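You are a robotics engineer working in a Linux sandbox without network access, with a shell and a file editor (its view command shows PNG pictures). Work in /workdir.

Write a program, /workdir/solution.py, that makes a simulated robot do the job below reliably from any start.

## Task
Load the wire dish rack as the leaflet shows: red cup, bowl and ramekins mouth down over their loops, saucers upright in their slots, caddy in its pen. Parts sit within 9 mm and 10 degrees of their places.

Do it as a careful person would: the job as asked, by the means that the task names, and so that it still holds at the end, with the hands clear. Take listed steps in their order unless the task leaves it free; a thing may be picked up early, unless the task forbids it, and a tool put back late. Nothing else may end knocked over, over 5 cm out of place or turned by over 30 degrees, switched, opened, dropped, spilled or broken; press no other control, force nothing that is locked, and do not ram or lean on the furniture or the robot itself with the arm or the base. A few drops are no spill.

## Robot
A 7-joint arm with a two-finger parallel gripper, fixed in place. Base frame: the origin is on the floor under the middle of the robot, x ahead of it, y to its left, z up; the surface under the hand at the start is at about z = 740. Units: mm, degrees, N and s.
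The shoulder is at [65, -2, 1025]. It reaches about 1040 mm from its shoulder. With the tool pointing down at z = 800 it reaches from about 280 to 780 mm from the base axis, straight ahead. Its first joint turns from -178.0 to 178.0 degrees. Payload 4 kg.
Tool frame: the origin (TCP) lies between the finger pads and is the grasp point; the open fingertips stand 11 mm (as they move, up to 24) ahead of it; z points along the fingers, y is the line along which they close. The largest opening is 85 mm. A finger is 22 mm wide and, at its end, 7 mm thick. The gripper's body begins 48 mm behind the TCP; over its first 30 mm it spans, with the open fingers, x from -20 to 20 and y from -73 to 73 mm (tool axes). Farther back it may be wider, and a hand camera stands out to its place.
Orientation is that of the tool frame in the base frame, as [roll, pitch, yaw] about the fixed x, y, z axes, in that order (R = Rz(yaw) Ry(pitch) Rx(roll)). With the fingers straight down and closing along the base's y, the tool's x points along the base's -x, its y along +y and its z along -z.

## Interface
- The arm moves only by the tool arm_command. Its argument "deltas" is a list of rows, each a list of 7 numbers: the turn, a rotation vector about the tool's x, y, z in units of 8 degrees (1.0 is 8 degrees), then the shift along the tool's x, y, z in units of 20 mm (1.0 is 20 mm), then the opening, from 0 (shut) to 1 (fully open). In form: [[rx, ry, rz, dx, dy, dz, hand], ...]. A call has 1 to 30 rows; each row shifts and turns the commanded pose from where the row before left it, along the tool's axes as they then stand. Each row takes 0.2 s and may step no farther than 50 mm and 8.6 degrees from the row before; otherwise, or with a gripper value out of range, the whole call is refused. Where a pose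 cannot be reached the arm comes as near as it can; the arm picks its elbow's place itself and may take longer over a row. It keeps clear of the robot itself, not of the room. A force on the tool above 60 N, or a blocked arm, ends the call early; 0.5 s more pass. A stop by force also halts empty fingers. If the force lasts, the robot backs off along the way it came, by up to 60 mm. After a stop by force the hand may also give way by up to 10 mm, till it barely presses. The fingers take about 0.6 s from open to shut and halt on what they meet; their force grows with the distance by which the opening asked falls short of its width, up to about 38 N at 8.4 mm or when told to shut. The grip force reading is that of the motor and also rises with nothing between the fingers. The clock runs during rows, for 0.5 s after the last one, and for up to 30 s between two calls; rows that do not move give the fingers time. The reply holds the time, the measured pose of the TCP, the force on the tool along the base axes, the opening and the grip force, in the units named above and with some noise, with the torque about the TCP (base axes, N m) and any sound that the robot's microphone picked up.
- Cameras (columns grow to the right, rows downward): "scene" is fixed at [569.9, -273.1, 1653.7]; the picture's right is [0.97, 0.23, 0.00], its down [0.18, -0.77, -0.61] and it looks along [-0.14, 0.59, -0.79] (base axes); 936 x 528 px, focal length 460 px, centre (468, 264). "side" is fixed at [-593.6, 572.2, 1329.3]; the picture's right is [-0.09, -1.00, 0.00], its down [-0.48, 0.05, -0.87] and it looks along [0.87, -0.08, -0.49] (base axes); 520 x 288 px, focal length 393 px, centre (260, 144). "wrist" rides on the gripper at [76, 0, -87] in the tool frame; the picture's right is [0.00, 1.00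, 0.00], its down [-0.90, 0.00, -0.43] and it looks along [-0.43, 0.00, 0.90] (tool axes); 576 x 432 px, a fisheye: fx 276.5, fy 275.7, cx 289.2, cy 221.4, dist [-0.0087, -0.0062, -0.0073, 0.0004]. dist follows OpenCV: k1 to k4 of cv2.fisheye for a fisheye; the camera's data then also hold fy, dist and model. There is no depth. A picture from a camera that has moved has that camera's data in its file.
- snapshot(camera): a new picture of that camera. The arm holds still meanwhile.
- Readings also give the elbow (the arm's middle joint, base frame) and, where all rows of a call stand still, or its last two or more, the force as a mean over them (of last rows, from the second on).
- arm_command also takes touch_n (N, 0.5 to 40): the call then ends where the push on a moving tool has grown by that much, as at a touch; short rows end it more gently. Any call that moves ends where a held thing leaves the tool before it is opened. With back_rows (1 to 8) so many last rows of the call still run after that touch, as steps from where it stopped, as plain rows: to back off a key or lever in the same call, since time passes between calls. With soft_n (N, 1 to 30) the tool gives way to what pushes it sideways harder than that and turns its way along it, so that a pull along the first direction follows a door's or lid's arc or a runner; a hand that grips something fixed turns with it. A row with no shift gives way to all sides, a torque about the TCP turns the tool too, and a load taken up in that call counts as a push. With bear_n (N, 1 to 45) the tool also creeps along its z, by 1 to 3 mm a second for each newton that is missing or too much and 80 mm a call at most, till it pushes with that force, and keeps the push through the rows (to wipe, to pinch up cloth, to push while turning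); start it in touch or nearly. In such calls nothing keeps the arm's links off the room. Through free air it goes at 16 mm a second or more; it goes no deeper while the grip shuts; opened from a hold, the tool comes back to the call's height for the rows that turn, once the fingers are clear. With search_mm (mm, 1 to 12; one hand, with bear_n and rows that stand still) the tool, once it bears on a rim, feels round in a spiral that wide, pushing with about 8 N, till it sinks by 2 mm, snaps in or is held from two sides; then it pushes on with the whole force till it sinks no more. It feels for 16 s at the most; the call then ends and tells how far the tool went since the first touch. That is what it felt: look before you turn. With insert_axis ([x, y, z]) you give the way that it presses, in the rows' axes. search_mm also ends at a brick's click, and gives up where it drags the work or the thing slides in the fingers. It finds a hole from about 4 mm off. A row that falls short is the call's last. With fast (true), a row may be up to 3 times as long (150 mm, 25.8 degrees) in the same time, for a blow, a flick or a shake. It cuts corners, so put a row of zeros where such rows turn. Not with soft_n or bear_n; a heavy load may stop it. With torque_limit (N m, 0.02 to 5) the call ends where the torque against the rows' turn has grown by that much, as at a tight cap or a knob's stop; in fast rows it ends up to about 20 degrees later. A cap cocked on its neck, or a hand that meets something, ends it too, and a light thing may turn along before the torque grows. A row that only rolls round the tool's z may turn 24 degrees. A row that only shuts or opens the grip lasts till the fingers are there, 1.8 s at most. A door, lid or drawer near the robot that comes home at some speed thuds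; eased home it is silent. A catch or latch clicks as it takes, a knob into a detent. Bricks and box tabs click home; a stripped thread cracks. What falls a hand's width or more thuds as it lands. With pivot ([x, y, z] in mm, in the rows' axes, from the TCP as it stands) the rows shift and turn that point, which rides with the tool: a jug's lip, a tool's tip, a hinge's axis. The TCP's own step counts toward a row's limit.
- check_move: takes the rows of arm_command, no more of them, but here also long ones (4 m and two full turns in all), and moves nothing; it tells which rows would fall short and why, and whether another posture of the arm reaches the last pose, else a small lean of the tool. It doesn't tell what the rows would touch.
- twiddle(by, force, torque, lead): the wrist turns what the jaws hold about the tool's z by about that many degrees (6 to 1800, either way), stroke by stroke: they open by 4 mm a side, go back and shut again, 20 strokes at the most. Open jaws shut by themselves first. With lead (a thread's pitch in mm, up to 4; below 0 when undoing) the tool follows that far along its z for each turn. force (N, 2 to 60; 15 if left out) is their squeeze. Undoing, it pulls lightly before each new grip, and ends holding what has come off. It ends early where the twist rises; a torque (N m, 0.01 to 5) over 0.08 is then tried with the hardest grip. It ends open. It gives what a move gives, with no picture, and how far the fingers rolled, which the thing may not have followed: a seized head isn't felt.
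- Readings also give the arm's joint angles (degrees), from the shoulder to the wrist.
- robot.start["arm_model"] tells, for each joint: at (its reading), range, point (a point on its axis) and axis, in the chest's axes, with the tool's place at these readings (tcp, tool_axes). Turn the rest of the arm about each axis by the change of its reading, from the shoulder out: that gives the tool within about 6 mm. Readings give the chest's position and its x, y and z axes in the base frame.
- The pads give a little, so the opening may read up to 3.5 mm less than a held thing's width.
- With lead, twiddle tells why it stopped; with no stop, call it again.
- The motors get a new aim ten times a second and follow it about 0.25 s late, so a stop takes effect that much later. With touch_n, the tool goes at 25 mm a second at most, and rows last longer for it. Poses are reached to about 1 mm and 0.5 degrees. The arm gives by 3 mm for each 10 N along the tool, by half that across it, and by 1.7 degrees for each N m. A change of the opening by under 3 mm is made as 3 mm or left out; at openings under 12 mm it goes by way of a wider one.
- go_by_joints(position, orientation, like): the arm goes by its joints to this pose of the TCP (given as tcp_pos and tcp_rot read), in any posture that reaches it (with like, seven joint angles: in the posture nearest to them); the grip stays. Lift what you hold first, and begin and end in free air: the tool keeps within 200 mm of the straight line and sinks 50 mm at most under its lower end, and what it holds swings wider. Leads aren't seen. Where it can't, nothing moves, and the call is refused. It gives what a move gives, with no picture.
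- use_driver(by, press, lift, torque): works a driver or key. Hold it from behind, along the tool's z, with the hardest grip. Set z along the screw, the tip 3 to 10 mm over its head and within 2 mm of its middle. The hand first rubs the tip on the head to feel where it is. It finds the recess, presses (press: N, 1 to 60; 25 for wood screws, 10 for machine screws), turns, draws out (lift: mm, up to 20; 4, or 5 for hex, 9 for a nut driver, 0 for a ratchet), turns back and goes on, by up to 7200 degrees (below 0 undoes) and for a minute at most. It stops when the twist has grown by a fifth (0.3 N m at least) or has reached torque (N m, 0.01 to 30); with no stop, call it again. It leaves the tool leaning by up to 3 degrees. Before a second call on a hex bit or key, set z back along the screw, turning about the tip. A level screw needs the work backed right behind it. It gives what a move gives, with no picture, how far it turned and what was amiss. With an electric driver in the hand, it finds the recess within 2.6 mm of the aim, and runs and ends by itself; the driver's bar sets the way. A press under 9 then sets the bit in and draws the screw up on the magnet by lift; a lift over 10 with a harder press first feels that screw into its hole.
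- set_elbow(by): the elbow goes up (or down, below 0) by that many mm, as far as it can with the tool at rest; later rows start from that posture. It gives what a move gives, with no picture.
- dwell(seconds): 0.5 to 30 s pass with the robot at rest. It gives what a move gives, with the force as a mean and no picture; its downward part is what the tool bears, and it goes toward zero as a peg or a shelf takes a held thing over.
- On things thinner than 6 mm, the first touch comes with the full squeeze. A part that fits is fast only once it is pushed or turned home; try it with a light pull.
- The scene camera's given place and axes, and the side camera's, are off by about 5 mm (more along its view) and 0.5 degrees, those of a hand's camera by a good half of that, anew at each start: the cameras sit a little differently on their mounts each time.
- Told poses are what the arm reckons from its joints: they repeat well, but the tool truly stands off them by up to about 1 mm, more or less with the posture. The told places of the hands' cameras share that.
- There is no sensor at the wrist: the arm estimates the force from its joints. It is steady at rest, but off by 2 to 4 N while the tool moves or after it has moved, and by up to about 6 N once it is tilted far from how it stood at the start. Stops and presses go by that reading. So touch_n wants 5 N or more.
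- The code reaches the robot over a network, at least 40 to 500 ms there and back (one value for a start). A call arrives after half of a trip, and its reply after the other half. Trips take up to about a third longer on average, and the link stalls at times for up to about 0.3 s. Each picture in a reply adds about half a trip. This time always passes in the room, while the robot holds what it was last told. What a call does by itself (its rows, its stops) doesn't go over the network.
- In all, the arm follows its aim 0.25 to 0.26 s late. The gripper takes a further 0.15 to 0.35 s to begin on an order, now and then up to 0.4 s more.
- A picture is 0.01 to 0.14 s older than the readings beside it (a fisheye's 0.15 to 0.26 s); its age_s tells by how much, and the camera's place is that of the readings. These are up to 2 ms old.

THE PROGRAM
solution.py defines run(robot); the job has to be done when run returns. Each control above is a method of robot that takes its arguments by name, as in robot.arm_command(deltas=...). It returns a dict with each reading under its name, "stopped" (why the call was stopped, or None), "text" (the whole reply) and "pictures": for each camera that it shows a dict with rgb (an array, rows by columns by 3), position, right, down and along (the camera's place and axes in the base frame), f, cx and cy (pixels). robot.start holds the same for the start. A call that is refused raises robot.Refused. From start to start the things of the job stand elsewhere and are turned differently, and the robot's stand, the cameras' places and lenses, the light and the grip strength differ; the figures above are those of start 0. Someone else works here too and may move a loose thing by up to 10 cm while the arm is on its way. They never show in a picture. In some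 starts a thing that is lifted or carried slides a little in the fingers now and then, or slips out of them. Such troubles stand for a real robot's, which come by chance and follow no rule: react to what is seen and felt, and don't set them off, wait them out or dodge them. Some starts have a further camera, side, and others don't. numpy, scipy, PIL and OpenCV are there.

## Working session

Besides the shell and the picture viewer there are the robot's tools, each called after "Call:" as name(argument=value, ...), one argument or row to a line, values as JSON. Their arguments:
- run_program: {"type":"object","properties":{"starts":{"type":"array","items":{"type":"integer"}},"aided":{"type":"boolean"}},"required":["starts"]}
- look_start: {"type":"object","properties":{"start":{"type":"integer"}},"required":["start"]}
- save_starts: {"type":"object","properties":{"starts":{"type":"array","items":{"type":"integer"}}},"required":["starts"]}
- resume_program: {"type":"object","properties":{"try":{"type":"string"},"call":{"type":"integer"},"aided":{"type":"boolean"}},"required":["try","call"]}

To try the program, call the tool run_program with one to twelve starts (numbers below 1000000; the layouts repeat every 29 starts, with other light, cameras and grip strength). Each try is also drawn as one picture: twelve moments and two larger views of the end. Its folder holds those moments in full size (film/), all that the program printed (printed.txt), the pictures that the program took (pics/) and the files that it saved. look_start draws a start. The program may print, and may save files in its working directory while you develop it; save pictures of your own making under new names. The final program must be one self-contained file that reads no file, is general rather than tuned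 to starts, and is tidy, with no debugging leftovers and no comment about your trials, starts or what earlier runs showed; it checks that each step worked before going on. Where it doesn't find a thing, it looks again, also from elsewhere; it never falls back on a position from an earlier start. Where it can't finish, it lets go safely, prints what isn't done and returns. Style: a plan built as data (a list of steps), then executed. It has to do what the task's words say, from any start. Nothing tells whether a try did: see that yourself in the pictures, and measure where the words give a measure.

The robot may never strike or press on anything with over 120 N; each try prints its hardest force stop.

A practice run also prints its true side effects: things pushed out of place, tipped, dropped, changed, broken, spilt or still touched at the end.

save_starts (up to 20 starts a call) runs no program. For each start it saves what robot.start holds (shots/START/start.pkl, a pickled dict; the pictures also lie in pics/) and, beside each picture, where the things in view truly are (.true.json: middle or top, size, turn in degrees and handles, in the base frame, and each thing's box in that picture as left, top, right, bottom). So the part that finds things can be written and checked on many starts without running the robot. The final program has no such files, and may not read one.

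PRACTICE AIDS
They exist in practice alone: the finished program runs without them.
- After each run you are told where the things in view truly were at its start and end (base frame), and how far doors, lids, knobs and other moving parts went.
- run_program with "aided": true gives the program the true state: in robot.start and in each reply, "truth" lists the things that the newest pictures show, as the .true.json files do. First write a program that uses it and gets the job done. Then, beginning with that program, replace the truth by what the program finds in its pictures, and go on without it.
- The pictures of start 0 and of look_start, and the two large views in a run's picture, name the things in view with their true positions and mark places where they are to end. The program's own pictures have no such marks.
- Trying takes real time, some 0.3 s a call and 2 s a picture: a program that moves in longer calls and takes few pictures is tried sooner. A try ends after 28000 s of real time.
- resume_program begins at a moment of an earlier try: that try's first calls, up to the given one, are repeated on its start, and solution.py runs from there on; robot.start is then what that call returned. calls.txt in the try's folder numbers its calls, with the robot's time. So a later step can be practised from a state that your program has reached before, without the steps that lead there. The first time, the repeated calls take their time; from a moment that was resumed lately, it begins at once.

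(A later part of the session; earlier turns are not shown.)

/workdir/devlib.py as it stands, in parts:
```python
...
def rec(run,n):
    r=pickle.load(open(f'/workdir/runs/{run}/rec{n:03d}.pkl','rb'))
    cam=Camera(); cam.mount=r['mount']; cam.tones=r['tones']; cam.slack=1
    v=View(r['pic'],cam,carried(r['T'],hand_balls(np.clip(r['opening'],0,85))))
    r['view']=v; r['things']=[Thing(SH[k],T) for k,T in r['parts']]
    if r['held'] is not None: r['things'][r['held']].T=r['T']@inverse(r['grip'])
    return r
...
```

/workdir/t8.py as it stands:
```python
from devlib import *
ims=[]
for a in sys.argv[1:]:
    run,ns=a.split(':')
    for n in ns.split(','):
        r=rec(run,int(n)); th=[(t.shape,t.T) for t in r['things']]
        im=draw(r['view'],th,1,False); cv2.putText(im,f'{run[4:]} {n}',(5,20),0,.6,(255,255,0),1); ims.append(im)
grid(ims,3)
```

```bash
cd /workdir; cat devlib.py; grep -n -A3 -e '^\[88 ' runs/009_start7/log.txt | head -8; sed -n '/^\[76 /,/^\[93 /p' runs/009_start9/log.txt | cut -c1-140 | grep -v 'reach' ; sed -n '/^\[56 /,/^\[63 /p' runs/009_start15/log.txt | cut -c1-170; ls runs/009_start9/rec0[89]*
```

```text
import glob, json, pickle, sys, os
from PIL import Image
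exec(''.join(open(f).read() for f in sorted(glob.glob('/workdir/src/*.py'))))
np.set_printoptions(precision=2,suppress=True,linewidth=160)
CAM=pose(Rotation.from_matrix(np.array([[0,1,0],[-0.9026,0,-0.4304],[-0.4304,0,0.9026]]).T).as_matrix(),[76,0,-87])
def loadpic(path):
    c=json.load(open(path.replace('.png','.json')))
    for k in ('position','right','down','along'): c[k]=np.array(c[k],float)
    c['rgb']=np.array(Image.open(path).convert('RGB')); return c
def wview(path,cam,opening=85):
    c=loadpic(path); T=pose(np.array([c['right'],c['down'],c['along']]).T,c['position'])@inverse(CAM)
    b=hand_balls(opening); b[:,:3]=apply(T,b[:,:3])
    v=View(c,cam,b ); v.tool=T; return v
def draw(v,things,S=2,mask=True,crop=None):
    im=v.raw.copy()
    if mask: im[v.open<.5]=im[v.open<.5]*[1,1,0]+[0,0,90]
    im=cv2.resize(im,None,fx=S,fy=S,interpolation=cv2.INTER_CUBIC)
    for shape,T in things:
        P,N=shape.contour(apply(inverse(T),v.eye[None])[0])
        for u in v.project(apply(T,P)):
            if abs(u).max()<5000: cv2.circle(im,(int((u[0]+.5)*S),int((u[1]+.5)*S)),1,(0,255,0),-1)
    if crop: im=im[crop[1]*S:crop[3]*S,crop[0]*S:crop[2]*S]
    return im
def grid(ims,cols,out='v/a.png'):
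    h=max(i.shape[0] for i in ims); w=max(i.shape[1] for i in ims)
    W=np.zeros((h*((len(ims)+cols-1)//cols),w*cols,3),np.uint8)
    for k,i in enumerate(ims): W[k//cols*h:k//cols*h+i.shape[0],k%cols*w:k%cols*w+i.shape[1]]=i
    Image.fromarray(W).save(out)
KINDS={'wire dish rack':RACK,'red cup':CUP,'red bowl':BOWL,'red ramekin':RAMEKIN,'red saucer':SAUCER,'spoon caddy':CADDY}
class FakeRobot:
    def __init__(self,start): self.start=start
def survey_data(n):
    start,log=pickle.load(open(f'/workdir/runs/006_start{n}/log.pkl','rb'))
    arm=Arm(FakeRobot(start)); V={'start':[arm.view(k,p) for k,p in start['pictures'].items()],'over':[],'rack':[]}
    for tag,cam,pic,T,op,q,tr in log:
        arm.T,arm.q,arm.opening=T,q,op; V[tag].append(arm.view(cam,pic))
    truth=[Thing(KINDS[t['name']],shift(*t['centre'][:2],740)@turn(Z,t['yaw'])) for t in start['truth'] if t['name'] in KINDS]
    return arm,V,truth
SH={s.name:s for s in (CUP,BOWL,RAMEKIN,SAUCER,CADDY)}
def rec(run,n):
    r=pickle.load(open(f'/workdir/runs/{run}/rec{n:03d}.pkl','rb'))
    cam=Camera(); cam.mount=r['mount']; cam.tones=r['tones']; cam.slack=1
    v=View(r['pic'],cam,carried(r['T'],hand_balls(np.clip(r['opening'],0,85))))
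    r['view']=v; r['things']=[Thing(SH[k],T) for k,T in r['parts']]
    if r['held'] is not None: r['things'][r['held']].T=r['T']@inverse(r['grip'])
    return r
def true_caddy(r):
    t=[t for t in r['truth'] if 'caddy' in t['name']][0]
    return shift(*t['centre'])@turn(Z,t['yaw'])@shift(0,0,-49)
67:[88 173s]       confirm caddy sup 0.40 vis 1.00 d 1.9 1.8 err [-1.1 -0.6 -1.8] tilt 1/0 
68:[88 173s] !! seat Trouble('the caddy is not where it was')
69:[88 173s] recover 
70-[89 175s] survey
71-[91 179s]    fingers (85,) -> 85.3 cpu 0.0
72-[92 188s]    reach cost 1.0 site [ 451.6   87.7 1120. ] q [12. 12.  0. 79. -0. 89. 89.] dq 3 cpu 0.2
[76 143s] survey
[78 146s]    fingers (85,) -> 85.1 cpu 0.0
[86 158s]       follow_rack rack sup 0.96 vis 0.51 d 0.3 0.2 err [ 0.1 -0.3  0.2] tilt 0/0 
[86 158s]       follow_rack rack sup 0.81 vis 0.59 d 0.1 0.0 err [ 0.1 -0.3  0.3] tilt 0/0 
[92 174s]       follow_rack rack sup 0.98 vis 0.77 d 0.5 0.1 err [ 0.5 -0.4  0.1] tilt 0/0 
[92 174s]       follow_rack rack sup 0.93 vis 0.79 d 0.2 0.0 err [ 0.4 -0.3  0. ] tilt 0/0 
[92 174s]       confirm saucer sup 0.89 vis 1.00 d 1.8 1.5 err [ 0.8 -1.7  0. ] tilt 87/86 
[92 174s]       confirm saucer sup 0.77 vis 1.00 d 1.9 5.0 err [-0.4 -0.7  0.5] tilt 85/86 
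[92 174s] pick caddy caddy
[92 174s] approach caddy caddy
[92 174s] !! approach Trouble('there is no clear way to the caddy')
[92 174s] recover 
[92 174s] survey
[101 199s]       follow_rack rack sup 0.97 vis 0.46 d 0.4 0.1 err [ 0.3 -0.7 -0.1] tilt 0/0 
[101 199s]       follow_rack rack sup 0.84 vis 0.50 d 0.2 0.0 err [ 0.3 -0.8 -0.2] tilt 0/0 
[107 214s]       follow_rack rack sup 0.97 vis 0.77 d 0.3 0.2 err [ 0.6 -0.7 -0.1] tilt 0/0 
[107 214s]       follow_rack rack sup 0.92 vis 0.79 d 0.2 0.0 err [ 0.5 -0.6 -0. ] tilt 0/0 
[107 214s]       confirm saucer sup 0.91 vis 1.00 d 0.3 0.3 err [ 0.6 -1.7  0.2] tilt 87/86 
[107 214s]       confirm saucer sup 0.74 vis 1.00 d 0.6 0.6 err [ 0.  -1.1  0.5] tilt 85/86 
[107 214s] pick caddy caddy
[107 214s] approach caddy caddy
[109 225s]       follow caddy sup 0.89 vis 1.00 d 1.6 0.6 err [-1.   0.7 -0.3] tilt 0/0 
[111 226s]       follow caddy sup 0.81 vis 0.91 d 0.5 0.1 err [-1.3  0.9 -0.1] tilt 0/0 
[113 229s]       follow caddy sup 0.81 vis 0.89 d 0.4 0.0 err [-1.2  0.5 -0.2] tilt 0/0 
[114 232s]    fingers (0,) -> 3.9 cpu 0.0
[116 233s]       measure_grip caddy sup 0.88 vis 0.87 d 0.9 0.4 err [-0.9 -0.  -0.8] tilt 0/0 w 3.9
[116 233s] seat caddy
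[122 242s]       measure_grip caddy sup 0.87 vis 0.88 d 5.5 0.4 err [-0.9 -0.7 -0.3] tilt 1/0 w 3.9
[122 242s]       follow_rack rack sup 0.95 vis 0.34 d 0.5 0.1 err [ 0.8 -1.  -0. ] tilt 0/0 
[122 242s]       follow_rack rack sup 0.91 vis 0.28 d 0.3 0.0 err [ 0.6 -0.7 -0. ] tilt 0/0 
[122 242s] lower  
[124 247s]    STOP arm_command stopped in row 16: the force on the tool changed by as much as was asked; the commanded pose now lies on the 
[125 247s]       measure_grip caddy sup 0.86 vis 0.87 d 0.2 0.2 err [-0.8 -0.3 -0.4] tilt 0/0 w 3.9
[125 247s] release
[126 249s]    fingers (9.9, 30) -> 29.9 cpu 0.0
[128 252s]       confirm caddy sup 0.56 vis 1.00 d 1.9 1.0 err [-1.1 -0.6 -2.3] tilt 1/0 
[128 252s] load cup
[128 252s] pick cup cup
[128 252s] approach cup cup
[132 259s]       follow cup sup 1.00 vis 0.62 d 1.3 0.0 err [-0.7 -0.1 -0.2] tilt 0/0 
[134 260s]       follow cup sup 1.00 vis 0.89 d 0.2 0.0 err [-0.6 -0.2 -0.3] tilt 0/0 
[136 264s]       follow cup sup 1.00 vis 0.68 d 0.1 0.0 err [-0.6 -0.2 -0.3] tilt 0/0 
[137 266s]    fingers (0,) -> 70.8 cpu 0.0
[139 267s]       measure_grip cup sup 0.95 vis 0.61 d 1.2 1.3 err [-1.8 -1.1 -1.1] tilt 1/0 w 70.8
[139 267s] lay 
[142 278s]       measure_grip cup sup 1.00 vis 0.76 d 1.4 1.4 err [-0.  -0.1  3.1] tilt 89/86 w 70.8
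[142 278s] lower  
[145 281s]       measure_grip cup sup 1.00 vis 0.72 d 3.0 2.2 err [-0.  -0.3  3.1] tilt 91/88 w 70.8
[145 281s] release
[146 283s]    fingers (76.8, 85) -> 85.1 cpu 0.0
[147 283s]       follow cup sup 1.00 vis 0.74 d 4.9 0.6 err [ 0.4 -0.1  0.4] tilt 88/88 
[147 283s] pick cup cup
[149 288s]       follow cup sup 1.00 vis 1.00 d 0.9 0.3 err [-0.2 -0.3 -0.3] tilt 88/88 
[150 291s]    fingers (0,) -> 63.7 cpu 0.0
[152 292s]       measure_grip cup sup 0.98 vis 0.85 d 0.4 0.3 err [-0.   0.2 -1.4] tilt 88/88 w 63.7
[152 292s] lay 
[157 299s]       measure_grip cup sup 0.99 vis 0.82 d 1.2 0.1 err [0.5 0.3 0.3] tilt 180/180 w 63.7
[157 299s] lower  
[160 302s]       measure_grip cup sup 0.99 vis 0.84 d 0.2 0.2 err [ 0.2 -0.7  0.1] tilt 180/180 w 63.7
[160 302s] release
[161 305s]    fingers (69.7, 85) -> 85.1 cpu 0.0
[162 305s]       follow cup sup 0.99 vis 0.97 d 1.2 0.0  
[162 305s] pick cup cup
[164 307s]       follow cup sup 1.00 vis 0.92 d 0.2 0.0  
[165 309s]    fingers (0,) -> 62.8 cpu 0.0
[167 311s]       measure_grip cup sup 0.99 vis 0.74 d 0.8 0.1 err [ 0.5 -0.2 -0.4] tilt 180/180 w 62.8
[167 311s] seat cup
[173 318s]       measure_grip cup sup 0.99 vis 0.75 d 1.2 0.2 err [-0.6 -1.4  0.3] tilt 180/180 w 62.8
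[173 318s]       follow_rack rack sup 0.96 vis 0.36 d 1.3 0.2 err [ 1.5 -1.7 -0. ] tilt 0/0 
[173 318s]       follow_rack rack sup 0.93 vis 0.25 d 0.0 0.0 err [ 1.5 -1.7  0. ] tilt 0/0 
[173 318s] lower  
[176 325s]       measure_grip cup sup 0.99 vis 0.78 d 0.7 0.1 err [-0.4 -0.7  0.1] tilt 180/180 w 62.8
[176 325s] release
[177 327s]    fingers (68.8, 85) -> 85.1 cpu 0.0
[179 330s]       confirm cup sup 1.00 vis 0.94 d 1.1 0.2 err [-0.4 -0.7 -1. ] tilt 180/180 
[179 330s] load bowl
[179 330s] pick bowl bowl
[179 330s] approach bowl bowl
[181 333s]       follow bowl sup 1.00 vis 1.00 d 0.5 0.0 err [ 0.  -0.3 -1.3] tilt 0/0 
[183 334s]       follow bowl sup 1.00 vis 0.91 d 0.5 0.0 err [-0.3 -0.7 -1.1] tilt 0/0 
[185 337s]       follow bowl sup 0.99 vis 0.86 d 0.5 0.0 err [ 0.1 -0.5 -1.1] tilt 0/0 
[186 339s]    fingers (0,) -> 4.8 cpu 0.0
[188 340s]       measure_grip bowl sup 0.98 vis 0.69 d 2.8 2.1 err [ 0.5 -1.4 -0.6] tilt 2/2 w 4.8
[188 340s] lay 
[191 349s]       measure_grip bowl sup 1.00 vis 0.70 d 0.8 0.1 err [ 0.1 -0.3 -0.1] tilt 68/68 w 4.8
[191 349s] lower  
[194 352s]       measure_grip bowl sup 1.00 vis 0.70 d 1.0 0.2 err [ 0.1 -0.2  0.1] tilt 68/68 w 4.8
[194 352s] release
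[195 355s]    fingers (10.8, 28) -> 28.1 cpu 0.0
[196 355s]       follow bowl sup 0.99 vis 0.86 d 1.9 1.3 err [-0.1 -0.1  0.7] tilt 68/67 
[197 356s] pick bowl bowl
[197 356s] approach bowl bowl
[201 363s]       follow bowl sup 1.00 vis 0.77 d 1.7 0.4 err [1.6 0.1 0.3] tilt 68/67 
[203 365s]       follow bowl sup 0.96 vis 1.00 d 2.0 0.4 err [-0.2 -0.5 -0.5] tilt 68/67 
[205 368s]       follow bowl sup 0.98 vis 1.00 d 0.8 0.1 err [ 0.5 -0.2 -0.4] tilt 68/67 
[206 371s]    fingers (0,) -> 67.6 cpu 0.0
[208 372s]       measure_grip bowl sup 1.00 vis 0.92 d 1.8 1.4 err [ 0.3 -0.1 -1.7] tilt 67/68 w 67.6
[208 372s] lay 
[211 383s]       measure_grip bowl sup 1.00 vis 0.91 d 4.6 1.6 err [-0.9 -0.5 -0.1] tilt 178/178 w 65.5
[211 383s] lower  
[214 386s]       measure_grip bowl sup 1.00 vis 0.91 d 0.5 0.9 err [-0.6  0.4 -0.7] tilt 179/180 w 65.5
[214 386s] release
[215 388s]    fingers (71.5, 85) -> 85.1 cpu 0.0
[216 388s]       follow bowl sup 1.00 vis 1.00 d 1.0 0.0 err [-0.2  0.4 -0.4] tilt 180/180 
[216 388s] pick bowl bowl
[218 391s]       follow bowl sup 0.99 vis 1.00 d 0.9 0.0 err [ 0.2 -0.4 -0.7] tilt 180/180 
[219 393s]    fingers (0,) -> 63.9 cpu 0.0
[221 394s]       measure_grip bowl sup 0.98 vis 0.72 d 1.3 1.0 err [-0.9 -0.4 -0.3] tilt 179/180 w 63.9
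[221 394s] seat bowl
[222 396s]    STOP go_by_joints the held thing left the tool; the commanded pose is now the measured one [] F [1.9, 0.5, 0.6] w 35.6
[222 396s] recover 
[223 399s]    fingers (85,) -> 85.1 cpu 0.0
[224 400s] survey
[233 419s]       follow_rack rack sup 0.98 vis 0.35 d 1.3 0.2 err [ 0.9 -0.5 -0. ] tilt 0/0 
[233 419s]       follow_rack rack sup 0.82 vis 0.41 d 0.1 0.1 err [ 0.8 -0.5  0.1] tilt 0/0 
[239 433s]       follow_rack rack sup 0.97 vis 0.56 d 0.3 0.1 err [ 0.6 -0.4  0.3] tilt 0/0 
[239 433s]       follow_rack rack sup 0.92 vis 0.60 d 0.2 0.0 err [ 0.5 -0.3  0.2] tilt 0/0 
[239 433s]       confirm saucer sup 0.91 vis 1.00 d 0.3 0.1 err [ 0.7 -1.7  0.4] tilt 87/86 
[239 433s]       confirm saucer sup 0.75 vis 1.00 d 0.4 0.4 err [ 0.1 -1.2  0.2] tilt 86/86 
[239 433s]       confirm cup sup 0.98 vis 0.92 d 1.4 0.3 err [-0.3 -1.6  0. ] tilt 180/180 
[239 433s]       confirm caddy sup 0.69 vis 1.00 d 1.4 1.2 err [-0.3 -0.8 -1.2] tilt 1/0 
[239 433s] pick bowl bowl
[239 433s] approach bowl bowl
[241 439s]       follow bowl sup 0.98 vis 1.00 d 1.1 0.0 err [ 0.8 -0.  -0.2] tilt 180/180 
[243 440s]       follow bowl sup 0.95 vis 1.00 d 0.7 0.0 err [ 0.   0.1 -0.1] tilt 180/180 
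[245 443s]       follow bowl sup 0.98 vis 1.00 d 0.5 0.0 err [0.2 0.1 0.4] tilt 180/180 
[246 445s]    fingers (0,) -> 63.2 cpu 0.0
[248 446s]       measure_grip bowl sup 0.99 vis 0.72 d 1.3 0.8 err [-0.6 -0.7 -0.2] tilt 179/180 w 63.2
[248 446s] seat bowl
[253 452s]       measure_grip bowl sup 0.99 vis 0.70 d 0.6 0.5 err [-1.  -1.2 -0. ] tilt 179/179 w 63.2
[253 452s]       follow_rack rack sup 0.90 vis 0.25 d 0.5 0.1 err [ 0.5 -0.8  0.4] tilt 0/0 
[253 452s]       follow_rack rack sup 0.87 vis 0.33 d 0.2 0.1 err [ 0.6 -0.6  0.5] tilt 0/0 
[253 452s] lower  
[255 458s]    STOP arm_command stopped in row 17: the force on the tool changed by as much as was asked; the commanded pose now lies on the 
[256 458s]       measure_grip bowl sup 0.97 vis 0.75 d 1.2 0.8 err [-1.  -0.2 -0.1] tilt 179/180 w 63.2
[256 458s] release
[257 460s]    fingers (69.2, 85) -> 85.1 cpu 0.0
[259 462s]       confirm bowl sup 0.97 vis 1.00 d 0.7 0.8 err [-0.3 -0.1  0. ] tilt 180/180 
[259 462s] load first ramekin
[259 462s] pick ramekin first ramekin
[259 462s] approach ramekin first ramekin
[262 471s]       follow ramekin sup 1.00 vis 1.00 d 0.4 0.0 err [ 0.3 -0.7  0.1] tilt 0/0 
[264 473s]       follow ramekin sup 0.98 vis 1.00 d 0.7 0.0 err [-0.2 -0.3  0.1] tilt 0/0 
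[266 476s]       follow ramekin sup 1.00 vis 0.95 d 0.7 0.0 err [ 0.4 -0.6 -0.2] tilt 0/0 
[267 478s]    fingers (0,) -> 56.4 cpu 0.0
[269 479s]       measure_grip ramekin sup 0.97 vis 0.67 d 0.8 1.1 err [-0.4 -0.5 -1. ] tilt 1/0 w 56.4
[269 479s] lay 
[274 488s]       measure_grip ramekin sup 0.97 vis 0.67 d 0.3 1.6 err [-0.5 -0.5  0.1] tilt 87/86 w 56.4
[274 488s] lower  
[277 491s]       measure_grip ramekin sup 0.97 vis 0.67 d 0.4 0.7 err [-1.5 -0.4  0.1] tilt 85/85 w 56.4
[277 491s] release
[278 493s]    fingers (62.4, 76) -> 75.9 cpu 0.0
[279 493s]       follow ramekin sup 1.00 vis 0.95 d 0.4 0.6 err [-0.9  0.2  0.1] tilt 85/85 
[279 493s] pick ramekin first ramekin
[281 497s]       follow ramekin sup 0.99 vis 1.00 d 2.3 0.1 err [ 1.3 -0.5 -0.2] tilt 85/85 
[283 500s]    fingers (0,) -> 55.2 cpu 0.0
[285 501s]       measure_grip ramekin sup 0.97 vis 0.74 d 1.6 0.8 err [-0.  -0.7 -0.8] tilt 84/85 w 55.2
[285 501s] lay 
[289 509s]       measure_grip ramekin sup 0.98 vis 0.73 d 0.5 1.5 err [-1.2 -0.1 -0.3] tilt 179/179 w 55.2
[289 509s] lower  
[292 512s]       measure_grip ramekin sup 0.98 vis 0.73 d 0.4 0.5 err [-1.1  0.1  0.1] tilt 180/180 w 55.2
[292 512s] release
[293 515s]    fingers (61.2, 76) -> 75.9 cpu 0.0
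[294 515s]       follow ramekin sup 0.96 vis 1.00 d 0.5 0.0 err [-0.9 -0.5  0.1] tilt 180/180 
[294 515s] pick ramekin first ramekin
[296 517s]       follow ramekin sup 1.00 vis 1.00 d 1.6 0.0 err [-0.1 -1.6 -0.8] tilt 180/180 
[297 519s]    fingers (0,) -> 54.5 cpu 0.0
[299 521s]       measure_grip ramekin sup 0.98 vis 0.62 d 1.2 0.3 err [-0.8 -0.3 -0.2] tilt 180/180 w 54.5
[299 521s] seat first ramekin
[303 526s]       measure_grip ramekin sup 0.98 vis 0.47 d 0.6 1.4 err [ 0.1  0.3 -0.6] tilt 179/180 w 54.5
[303 526s]       follow_rack rack sup 0.73 vis 0.33 d 1.0 0.0 err [0.3 0.3 0.5] tilt 0/0 
[303 526s]       follow_rack rack sup 0.85 vis 0.28 d 0.2 0.0 err [0.5 0.3 0.6] tilt 0/0 
[303 526s] lower  
[306 532s]       measure_grip ramekin sup 0.96 vis 0.61 d 0.2 1.3 err [-0.   0.1  0.1] tilt 179/179 w 54.5
[306 532s] release
[307 534s]    fingers (60.5, 72) -> 72.5 cpu 0.0
[309 536s]       confirm ramekin sup 0.97 vis 1.00 d 0.8 1.9 err [-0.1 -0.6  0.4] tilt 179/180 
[309 536s] load second ramekin
[309 536s] pick ramekin second ramekin
[309 536s] approach ramekin second ramekin
[312 541s]       follow ramekin sup 1.00 vis 1.00 d 0.9 0.0 err [-0.2 -0.   0.2] tilt 0/0 
[314 543s]       follow ramekin sup 0.99 vis 1.00 d 0.8 0.0 err [-0.9  0.3 -0. ] tilt 0/0 
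[316 546s]       follow ramekin sup 0.98 vis 0.95 d 1.0 0.0 err [-0.1  0.4 -0.5] tilt 0/0 
< truncated lines 239-610 >
...ack rack sup 0.98 vis 0.33 d 0.6 0.0 err [ 0.4 -0.3  1.2] tilt 0/0 
[377 638s]       follow_rack rack sup 0.89 vis 0.27 d 0.3 0.0 err [ 0.6 -0.5  1. ] tilt 0/0 
[378 641s]    reach cost 0.2 site [475.6 225.5 960. ] q [28. 26.  0. 88. -0. 65. 87.] dq 1 cpu 0.1
[380 647s]    reach cost 0.6 site [475.6 225.5 960. ] q [28. 26.  0. 88.  0. 65. -3.] dq 0 cpu 0.1
[382 652s]    reach cost 0.5 site [475.6 225.5 960. ] q [ 28.  26.   0.  88.  -0.  65. -93.] dq 2 cpu 0.1
[383 652s]       follow_rack rack sup 0.96 vis 0.47 d 0.3 0.0 err [ 0.7 -0.2  1.3] tilt 0/0 
[383 652s]       follow_rack rack sup 0.91 vis 0.43 d 0.2 0.0 err [ 0.6 -0.1  1.3] tilt 0/0 
[383 652s]       confirm saucer sup 0.90 vis 1.00 d 0.8 0.8 err [ 1.6 -0.5  0.6] tilt 87/86 
[383 652s]       confirm bowl sup 0.93 vis 0.90 d 0.7 0.2 err [0.8 0.9 1. ] tilt 180/180 
[383 652s]       confirm cup sup 0.99 vis 0.91 d 0.4 0.1 err [ 0.8  0.8 -0.3] tilt 180/180 
[383 652s]       confirm saucer sup 0.77 vis 0.97 d 0.7 0.2 err [0.8 0.1 0. ] tilt 85/86 
[383 652s]       confirm ramekin sup 0.98 vis 1.00 d 0.7 0.3 err [0.6 0.7 0. ] tilt 179/180 
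[383 652s]       confirm caddy sup 0.73 vis 1.00 d 0.3 0.2 err [ 1.5 -0.  -0.7] tilt 0/0 
[383 652s] pick ramekin second ramekin
[383 652s] approach ramekin second ramekin
[383 652s]    reach none cpu 0.0
[383 652s]    reach none cpu 0.0
[385 662s]    reach cost 1.6 site [168.6 456.5 765.2] q [ 62.  44. -73. 115.  76.  88.  39.] dq 3 cpu 0.2
[386 662s]       follow ramekin sup 0.48 vis 1.00 d 0.1 1.1 err [ 1.9  1.3 -4. ] tilt 85/56 
[386 662s] !! approach Trouble('the ramekin is not where it was')
[386 662s] recover 
[386 662s] survey
[389 669s]    reach cost 2.2 site [ -33.7  518.9 1120. ] q [ 77.  41. -61.  50.  36. 104.  63.] dq 2 cpu 0.1
[391 672s]    reach cost 0.4 site [ 246.4  457.9 1120. ] q [68. 25.  0. 60. -0. 94. 84.] dq 1 cpu 0.1
[393 675s]    reach cost 0.2 site [ 451.6  257.7 1120. ] q [33. 22.  0. 66. -0. 92. 87.] dq 3 cpu 0.1
[395 678s]    reach cost 0.2 site [ 519.6  -20.8 1120. ] q [-3. 20.  0. 68. -0. 92. 90.] dq 0 cpu 0.1
[396 678s]       follow_rack rack sup 0.98 vis 0.29 d 0.2 0.1 err [ 0.7 -0.1  1.2] tilt 0/0 
[396 678s]       follow_rack rack sup 0.89 vis 0.27 d 0.2 0.0 err [0.6 0.  1. ] tilt 0/0 
[397 680s]    reach cost 0.2 site [475.6 226.  960. ] q [28. 26.  0. 88. -0. 65. 87.] dq 2 cpu 0.1
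[399 686s]    reach cost 0.6 site [475.6 226.  960. ] q [28. 26.  0. 88.  0. 65. -3.] dq 1 cpu 0.1
[401 692s]    reach cost 0.6 site [475.6 226.  960. ] q [ 28.  26.   0.  88.  -0.  65. -93.] dq 1 cpu 0.1
[402 692s]       follow_rack rack sup 0.94 vis 0.47 d 0.6 0.2 err [ 0.7 -0.4  1.4] tilt 0/0 
[402 692s]       follow_rack rack sup 0.89 vis 0.43 d 0.2 0.0 err [ 0.6 -0.3  1.5] tilt 0/0 
[402 692s]       confirm saucer sup 0.85 vis 1.00 d 1.1 0.4 err [ 1.3 -0.6  1.6] tilt 86/86 
[402 692s]       confirm bowl sup 0.94 vis 0.90 d 0.6 0.2 err [0.9 0.8 1.5] tilt 180/180 
[402 692s]       confirm cup sup 0.99 vis 0.91 d 0.8 0.2 err [0.9 0.5 0.5] tilt 180/180 
[402 692s]       confirm saucer sup 0.73 vis 0.96 d 0.8 0.5 err [ 1.2 -0.3  0.6] tilt 85/86 
[402 692s]       confirm ramekin sup 0.98 vis 1.00 d 0.7 0.3 err [0.7 0.7 0.7] tilt 179/180 
[402 692s]       confirm caddy sup 0.72 vis 1.00 d 0.8 0.2 err [1.3 0.4 0. ] tilt 0/0 
[402 692s] inspect
[403 704s]    reach cost 1.1 site [475.6 225.7 960. ] q [28. 26.  0. 88. -0. 65. 87.] dq 1 cpu 0.3
[405 709s]    reach cost 0.6 site [475.6 225.7 960. ] q [28. 26.  0. 88.  0. 65. -3.] dq 0 cpu 0.1
[407 715s]    reach cost 0.6 site [475.6 225.7 960. ] q [ 28.  26.   0.  88.  -0.  65. -93.] dq 1 cpu 0.1
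[408 715s]       follow_rack rack sup 0.96 vis 0.47 d 0.2 0.1 err [ 0.5 -0.1  1.5] tilt 0/0 
[408 715s]       follow_rack rack sup 0.90 vis 0.43 d 0.1 0.0 err [0.4 0.  1.4] tilt 0/0 
[408 715s]       confirm saucer sup 0.87 vis 1.00 d 1.2 0.1 err [ 1.3 -0.3  0.4] tilt 86/86 
[408 715s]       confirm bowl sup 0.94 vis 0.90 d 0.7 0.3 err [0.8 1.1 0.9] tilt 180/180 
[408 715s]       confirm cup sup 1.00 vis 0.91 d 0.6 0.1 err [0.6 0.9 0.1] tilt 180/180 
[408 715s]       confirm saucer sup 0.78 vis 0.98 d 1.2 0.4 err [ 1.  -0.1 -0.5] tilt 86/86 
[408 715s]       confirm ramekin sup 0.98 vis 1.00 d 0.8 0.4 err [ 0.5  0.7 -0.1] tilt 179/180 
[408 715s]       confirm caddy sup 0.74 vis 1.00 d 0.3 0.1 err [ 1.2  0.3 -0.2] tilt 1/0 
[408 715s] load first saucer
[408 715s] load second saucer
[408 715s] load caddy
[408 715s] load cup
[408 715s] load bowl
[408 715s] load first ramekin
[408 715s] load second ramekin
[408 715s] pick ramekin second ramekin
[408 715s] approach ramekin second ramekin
[408 715s]    reach none cpu 0.0
[408 715s]    reach none cpu 0.0
[410 724s]    reach cost 1.6 site [164.7 456.  765.5] q [ 62.  44. -74. 117.  77.  87.  40.] dq 2 cpu 0.2
[411 724s]       follow ramekin sup 0.41 vis 1.00 d 3.3 0.2 err [ 1.1  1.9 -3.6] tilt 85/56 
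[411 724s]    reach none cpu 0.0
[411 724s]    reach none cpu 0.0
[414 733s]    reach cost 0.7 site [120.2 445.9 765.5] q [ 53.  37.   0.  88. -33.  77. -48.] dq 2 cpu 0.2
[415 733s]       follow ramekin sup 0.45 vis 1.00 d 3.0 32.8 err [-9.7 -1.7 -3.7] tilt 85/56 
[415 733s]    reach none cpu 0.0
[417 745s]    reach cost 2.9 site [153.5 425.3 765.6] q [ 64.  31.  39. 129. -79.  76. 141.] dq 1 cpu 0.2
[418 745s]       follow ramekin sup 0.62 vis 1.00 d 2.6 17.5 err [-1.5 -0.2 -3.5] tilt 85/56 
[418 745s]    reach none cpu 0.0
[418 745s]    reach none cpu 0.0
[418 745s]    reach none cpu 0.0
[418 745s] !! approach Trouble('there is no clear way to the ramekin')
[418 745s] recover 
[419 746s] survey
[422 754s]    reach cost 2.9 site [-101.2  448.7 1120. ] q [ 77.  36. -70.  63.  35. 101.  57.] dq 2 cpu 0.1
[424 757s]    reach cost 0.5 site [ 151.9  434.2 1120. ] q [ 51.  23. -43.  70.  15.  92.  69.] dq 0 cpu 0.1
[426 760s]    reach cost 0.3 site [ 358.9  287.7 1120. ] q [44. 14.  0. 77. -0. 89. 85.] dq 1 cpu 0.1
[428 762s]    reach cost 0.2 site [ 456.8   53.8 1120. ] q [ 8. 12.  0. 79. -0. 89. 89.] dq 0 cpu 0.1
[429 762s]       follow_rack rack sup 0.93 vis 0.30 d 1.5 0.0 err [-0.1  1.4  1.4] tilt 0/0 
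[429 762s]       follow_rack rack sup 0.83 vis 0.29 d 0.1 0.0 err [-0.   1.3  1.3] tilt 0/0 
[430 765s]    reach cost 0.1 site [475.  227.3 960. ] q [29. 26.  0. 88. -0. 65. 87.] dq 2 cpu 0.1
[432 770s]    reach cost 0.6 site [475.  227.3 960. ] q [29. 26.  0. 88.  0. 65. -3.] dq 0 cpu 0.1
[434 776s]    reach cost 0.5 site [475.  227.3 960. ] q [ 29.  26.   0.  88.  -0.  65. -93.] dq 2 cpu 0.1
[435 776s]       follow_rack rack sup 0.95 vis 0.47 d 1.3 0.0 err [0.7 0.2 1.4] tilt 0/0 
[435 776s]       follow_rack rack sup 0.91 vis 0.43 d 0.0 0.0 err [0.7 0.1 1.4] tilt 0/0 
[435 776s]       confirm saucer sup 0.91 vis 1.00 d 1.0 1.1 err [ 2.  -0.6  1.1] tilt 88/86 
[435 776s]       confirm bowl sup 0.93 vis 0.91 d 0.3 0.2 err [0.9 1.1 0.7] tilt 180/180 
[435 776s]       confirm cup sup 0.99 vis 0.92 d 0.3 0.1 err [0.9 0.8 0.2] tilt 180/180 
[435 776s]       confirm saucer sup 0.77 vis 0.98 d 0.6 0.4 err [ 1.4 -0.3 -0.2] tilt 86/86 
[435 776s]       confirm ramekin sup 0.98 vis 1.00 d 0.3 0.3 err [ 0.8  0.7 -0.3] tilt 180/180 
[435 776s]       confirm caddy sup 0.71 vis 1.00 d 0.4 0.1 err [1.5 0.5 0. ] tilt 1/0 
[435 776s] pick ramekin second ramekin
[435 776s] approach ramekin second ramekin
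[435 776s]    reach none cpu 0.0
[435 776s]    reach none cpu 0.0
[437 786s]    reach cost 1.7 site [165.8 457.  765.7] q [ 61.  44. -74. 117.  77.  87.  40.] dq 2 cpu 0.2
[438 786s]       follow ramekin sup 0.42 vis 1.00 d 1.5 0.2 err [ 0.7  1.8 -3.5] tilt 85/56 
[438 786s] !! approach Trouble('the ramekin is not where it was')
[438 786s] recover 
[438 786s] survey
[441 793s]    reach cost 3.1 site [  53.5  577.5 1120. ] q [ 84.  43. -25.  32.  17. 107.  77.] dq 0 cpu 0.1
[444 797s]    reach cost 1.0 site [ 351.4  461.4 1120. ] q [ 58.  34.   0.  45.  -0. 100.  85.] dq 1 cpu 0.1
[446 800s]    reach cost 0.5 site [ 542.5  205.1 1120. ] q [23. 30.  0. 52. -0. 98. 88.] dq 1 cpu 0.1
[448 803s]    reach cost 0.4 site [ 568.8 -113.5 1120. ] q [-13.  30.   0.  53.  -0.  97.  91.] dq 0 cpu 0.1
[449 803s]       follow_rack rack sup 0.99 vis 0.33 d 0.8 0.0 err [ 0.2 -0.5  1.2] tilt 0/0 
[449 803s]       follow_rack rack sup 0.89 vis 0.27 d 0.2 0.0 err [ 0.4 -0.6  1.1] tilt 0/0 
[450 806s]    reach cost 0.3 site [475.4 225.4 960. ] q [28. 26.  0. 88. -0. 65. 87.] dq 1 cpu 0.1
[452 812s]    reach cost 0.6 site [475.4 225.4 960. ] q [28. 26.  0. 88.  0. 65. -3.] dq 0 cpu 0.1
[454 817s]    reach cost 0.6 site [475.4 225.4 960. ] q [ 28.  26.   0.  88.  -0.  65. -93.] dq 2 cpu 0.1
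[455 817s]       follow_rack rack sup 0.96 vis 0.47 d 0.5 0.0 err [ 0.5 -0.1  1.3] tilt 0/0 
[455 817s]       follow_rack rack sup 0.91 vis 0.43 d 0.1 0.0 err [ 0.4 -0.   1.3] tilt 0/0 
[455 817s]       confirm saucer sup 0.88 vis 1.00 d 0.8 0.7 err [ 1.6 -0.6  0.4] tilt 87/86 
[455 817s]       confirm bowl sup 0.93 vis 0.90 d 0.3 0.1 err [0.7 1.1 0.8] tilt 180/180 
[455 817s]       confirm cup sup 1.00 vis 0.91 d 0.2 0.1 err [0.7 0.8 0.1] tilt 180/180 
[455 817s]       confirm saucer sup 0.75 vis 0.96 d 0.8 1.2 err [ 1.   0.4 -0.1] tilt 85/86 
[455 817s]       confirm ramekin sup 0.96 vis 1.00 d 0.4 0.1 err [ 0.5  0.6 -0.4] tilt 179/180 
[455 817s]       confirm caddy sup 0.73 vis 1.00 d 0.6 0.4 err [ 1.3  0.2 -0.5] tilt 1/0 
[455 817s] pick ramekin second ramekin
[455 817s] approach ramekin second ramekin
[455 817s]    reach none cpu 0.0
[455 817s]    reach none cpu 0.0
[457 828s]    reach cost 1.6 site [169.1 455.7 765.5] q [ 63.  44. -73. 115.  76.  88.  39.] dq 3 cpu 0.2
[458 828s]       follow ramekin sup 0.48 vis 1.00 d 0.1 0.5 err [ 2.2  0.5 -3.7] tilt 85/56 
[458 828s] !! approach Trouble('the ramekin is not where it was')
[458 828s] recover 
[458 828s] survey
[460 834s]    reach cost 2.2 site [ -33.7  518.9 1120. ] q [ 77.  41. -61.  50.  36. 104.  63.] dq 1 cpu 0.1
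[462 838s]    reach cost 0.4 site [ 246.4  457.9 1120. ] q [68. 25.  0. 60. -0. 94. 84.] dq 1 cpu 0.1
[464 840s]    reach cost 0.2 site [ 451.6  257.7 1120. ] q [33. 22.  0. 66. -0. 92. 87.] dq 3 cpu 0.1
[466 843s]    reach cost 0.2 site [ 519.6  -20.8 1120. ] q [-3. 20.  0. 68. -0. 92. 90.] dq 1 cpu 0.1
[467 843s]       follow_rack rack sup 0.98 vis 0.29 d 0.3 0.1 err [0.6 0.1 1.2] tilt 0/0 
[467 843s]       follow_rack rack sup 0.88 vis 0.27 d 0.1 0.0 err [0.5 0.2 1.1] tilt 0/0 
[468 846s]    reach cost 0.2 site [475.5 226.2 960. ] q [28. 26.  0. 88. -0. 65. 87.] dq 1 cpu 0.1
[470 851s]    reach cost 0.6 site [475.5 226.2 960. ] q [28. 26.  0. 88.  0. 65. -3.] dq 0 cpu 0.1
[472 857s]    reach cost 0.6 site [475.5 226.2 960. ] q [ 28.  26.   0.  88.  -0.  65. -93.] dq 1 cpu 0.1
[473 857s]       follow_rack rack sup 0.96 vis 0.47 d 0.2 0.0 err [0.4 0.3 1.3] tilt 0/0 
[473 857s]       follow_rack rack sup 0.91 vis 0.43 d 0.0 0.0 err [0.5 0.3 1.3] tilt 0/0 
[473 857s]       confirm saucer sup 0.88 vis 1.00 d 0.7 0.4 err [ 1.5 -0.3 -0.1] tilt 86/86 
[473 857s]       confirm bowl sup 0.93 vis 0.90 d 0.4 0.2 err [0.5 1.3 0.6] tilt 180/180 
[473 857s]       confirm cup sup 0.99 vis 0.91 d 0.3 0.2 err [ 0.6  1.1 -0.1] tilt 180/180 
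[473 857s]       confirm saucer sup 0.79 vis 0.98 d 0.7 0.3 err [ 1.   0.5 -0.8] tilt 85/86 
[473 857s]       confirm ramekin sup 0.98 vis 1.00 d 0.5 0.0 err [ 0.4  0.9 -0.8] tilt 179/180 
[473 857s]       confirm caddy sup 0.74 vis 1.00 d 0.5 0.3 err [ 1.2 -0.1 -0.9] tilt 1/0 
[473 857s] recover 
[473 857s] survey
[475 870s]    reach cost 1.1 site [ 456.8   53.8 1120. ] q [ 8. 12.  0. 79. -0. 89. 89.] dq 3 cpu 0.2
[477 873s]    reach cost 0.2 site [ 358.9  287.7 1120. ] q [44. 14.  0. 77. -0. 89. 85.] dq 2 cpu 0.1
[479 876s]    reach cost 0.6 site [ 151.9  434.2 1120. ] q [ 51.  23. -43.  70.  15.  92.  69.] dq 0 cpu 0.1
[481 878s]    reach cost 2.4 site [-101.2  448.7 1120. ] q [ 77.  36. -70.  63.  35. 101.  57.] dq 2 cpu 0.1
[482 878s]       follow_rack rack sup 0.93 vis 0.30 d 0.5 0.0 err [0.3 0.7 1.2] tilt 0/0 
[482 878s]       follow_rack rack sup 0.83 vis 0.28 d 0.2 0.0 err [0.3 0.6 1.1] tilt 0/0 
[483 883s]    reach cost 0.4 site [475.3 226.6 960. ] q [28. 26.  0. 88. -0. 65. 87.] dq 1 cpu 0.2
[485 888s]    reach cost 0.6 site [475.3 226.6 960. ] q [28. 26.  0. 88.  0. 65. -3.] dq 1 cpu 0.1
[487 894s]    reach cost 0.6 site [475.3 226.6 960. ] q [ 28.  26.   0.  88.  -0.  65. -93.] dq 2 cpu 0.1
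[488 894s]       follow_rack rack sup 0.94 vis 0.47 d 0.7 0.0 err [ 0.5 -0.1  1.3] tilt 0/0 
[488 894s]       follow_rack rack sup 0.89 vis 0.43 d 0.1 0.0 err [ 0.4 -0.   1.3] tilt 0/0 
[488 894s]       confirm saucer sup 0.86 vis 1.00 d 0.3 0.3 err [ 1.3 -0.3  0.1] tilt 86/86 
[488 894s]       confirm bowl sup 0.93 vis 0.90 d 0.3 0.3 err [0.5 1.1 0.7] tilt 180/180 
[488 894s]       confirm cup sup 0.99 vis 0.91 d 0.4 0.4 err [ 0.6  1.3 -0.4] tilt 180/180 
[488 894s]       confirm saucer sup 0.78 vis 0.98 d 0.5 0.5 err [ 1.2  0.1 -0.8] tilt 86/86 
[488 894s]       confirm ramekin sup 0.97 vis 1.00 d 0.5 0.2 err [ 0.3  0.6 -0.4] tilt 179/180 
[488 894s]       confirm caddy sup 0.74 vis 1.00 d 0.8 0.2 err [ 1.4  0.3 -0.3] tilt 1/0 
[488 894s] inspect
[489 906s]    reach cost 1.1 site [475.4 226.  960. ] q [28. 26.  0. 88. -0. 65. 87.] dq 0 cpu 0.3
[491 912s]    reach cost 0.6 site [475.4 226.  960. ] q [28. 26.  0. 88.  0. 65. -3.] dq 1 cpu 0.1
[493 917s]    reach cost 0.6 site [475.4 226.  960. ] q [ 28.  26.   0.  88.  -0.  65. -93.] dq 2 cpu 0.1
[494 917s]       follow_rack rack sup 0.95 vis 0.48 d 0.2 0.0 err [0.5 0.1 1.4] tilt 0/0 
[494 917s]       follow_rack rack sup 0.90 vis 0.43 d 0.1 0.0 err [0.5 0.1 1.4] tilt 0/0 
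[494 917s]       confirm saucer sup 0.89 vis 1.00 d 0.5 0.4 err [ 1.5 -0.3  0.5] tilt 87/86 
[494 917s]       confirm bowl sup 0.93 vis 0.90 d 0.4 0.1 err [0.7 1.2 1. ] tilt 180/180 
[494 917s]       confirm cup sup 0.99 vis 0.91 d 0.4 0.1 err [0.8 1.1 0. ] tilt 180/180 
[494 917s]       confirm saucer sup 0.78 vis 0.97 d 0.9 0.9 err [ 0.9  0.7 -0.1] tilt 85/86 
[494 917s]       confirm ramekin sup 0.98 vis 1.00 d 0.2 0.4 err [ 0.4  0.7 -0.5] tilt 179/180 
[494 917s]       confirm caddy sup 0.75 vis 1.00 d 0.6 0.2 err [ 1.5  0.2 -0.9] tilt 0/0 
[495 920s] mount [-0.2  2.4 -1.7] rack [475.5 226.1 741.4] -47.512574529171324
[495 920s] end saucer [52.6 50.9 66.1] [-56.9  -0.    3.4]
[495 920s] end bowl [-103.3  -47.5   56.6] [  0.2   0.1 -57. ]
[495 920s] end cup [-124.    73.3   83.6] [  0.2  -0.  -57. ]
[495 920s] end saucer [-13.8  55.3  66.5] [-56.8  -0.5   5.1]
[495 920s] end ramekin [ 24.1 -75.   31.1] [  0.5   0.3 -57. ]
[495 920s] end caddy [133.6  51.2  58.7] [ 0.5  0.2 57. ]
[495 920s] end ramekin [-384.4  -93.1   26.1] [-13.4 -55.2   5. ]
runs/009_start9/rec080.pkl
runs/009_start9/rec082.pkl
runs/009_start9/rec084.pkl
runs/009_start9/rec086.pkl
runs/009_start9/rec088.pkl
runs/009_start9/rec090.pkl
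runs/009_start9/rec092.pkl
runs/009_start9/rec095.pkl
runs/009_start9/rec097.pkl
runs/009_start9/rec099.pkl
```

```bash
cd /workdir; ls runs/009_start15/rec0[56]*; awk '{n=substr($1,2)+0; if (n>=56 && n<=64) print}' runs/009_start15/log.txt | cut -c1-150 | head -20; python t8.py 009_start9:95,97,99 009_start7:88 009_start9:128 009_start15:55; python - <<'E'
from devlib import *
r=rec('009_start9',95)
for t in r['things']: print(t.shape.name,t.middle,t.T[:3,2])
for c in r['clutter']: print(c.min(0),c.max(0))
E
```

```text
runs/009_start15/rec050.pkl
runs/009_start15/rec052.pkl
runs/009_start15/rec055.pkl
runs/009_start15/rec065.pkl
runs/009_start15/rec067.pkl
runs/009_start15/rec069.pkl
[56 101s]    STOP go_by_joints the held thing left the tool; the commanded pose is now the measured one [] F [0.7, -1.3, -0.4] w 0.0
[56 101s] !! reach Trouble('the saucer slipped out of the fingers')
[56 101s] recover 
[57 102s]    fingers (17,) -> 16.8 cpu 0.0
[59 105s] survey
[61 109s]    fingers (85,) -> 85.2 cpu 0.0
[61 109s]    reach none cpu 0.8
[61 109s]    reach none cpu 1.2
[61 109s]    reach none cpu 1.4
[61 109s]    reach none cpu 1.4
[61 109s] !! survey Trouble('there is no clear way to a lookout')
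[61 109s] survey
[64 121s]    reach cost 0.7 site [ 568.8 -113.5 1120. ] q [-13.  30.   0.  53.  -0.  97.  91.] dq 1 cpu 0.1
saucer [650.8  241.29 808.03] [-0.68  0.73  0.05]
saucer [606.56 290.32 807.46] [-0.68  0.73  0.09]
bowl [374.15 613.42 784.32] [-0. -0.  1.]
cup [212.7  410.67 813.12] [-0.  0.  1.]
ramekin [363.22 418.02 760.89] [-0. -0.  1.]
ramekin [278.09 492.34 761.13] [-0. -0.  1.]
caddy [1092.72  114.26  785.22] [-0.41  0.12 -0.91]
[520.21 305.06 740.  ] [1092.96  699.63 1015.  ]
[443.84 941.46 740.  ] [486.27 983.88 860.  ]
```

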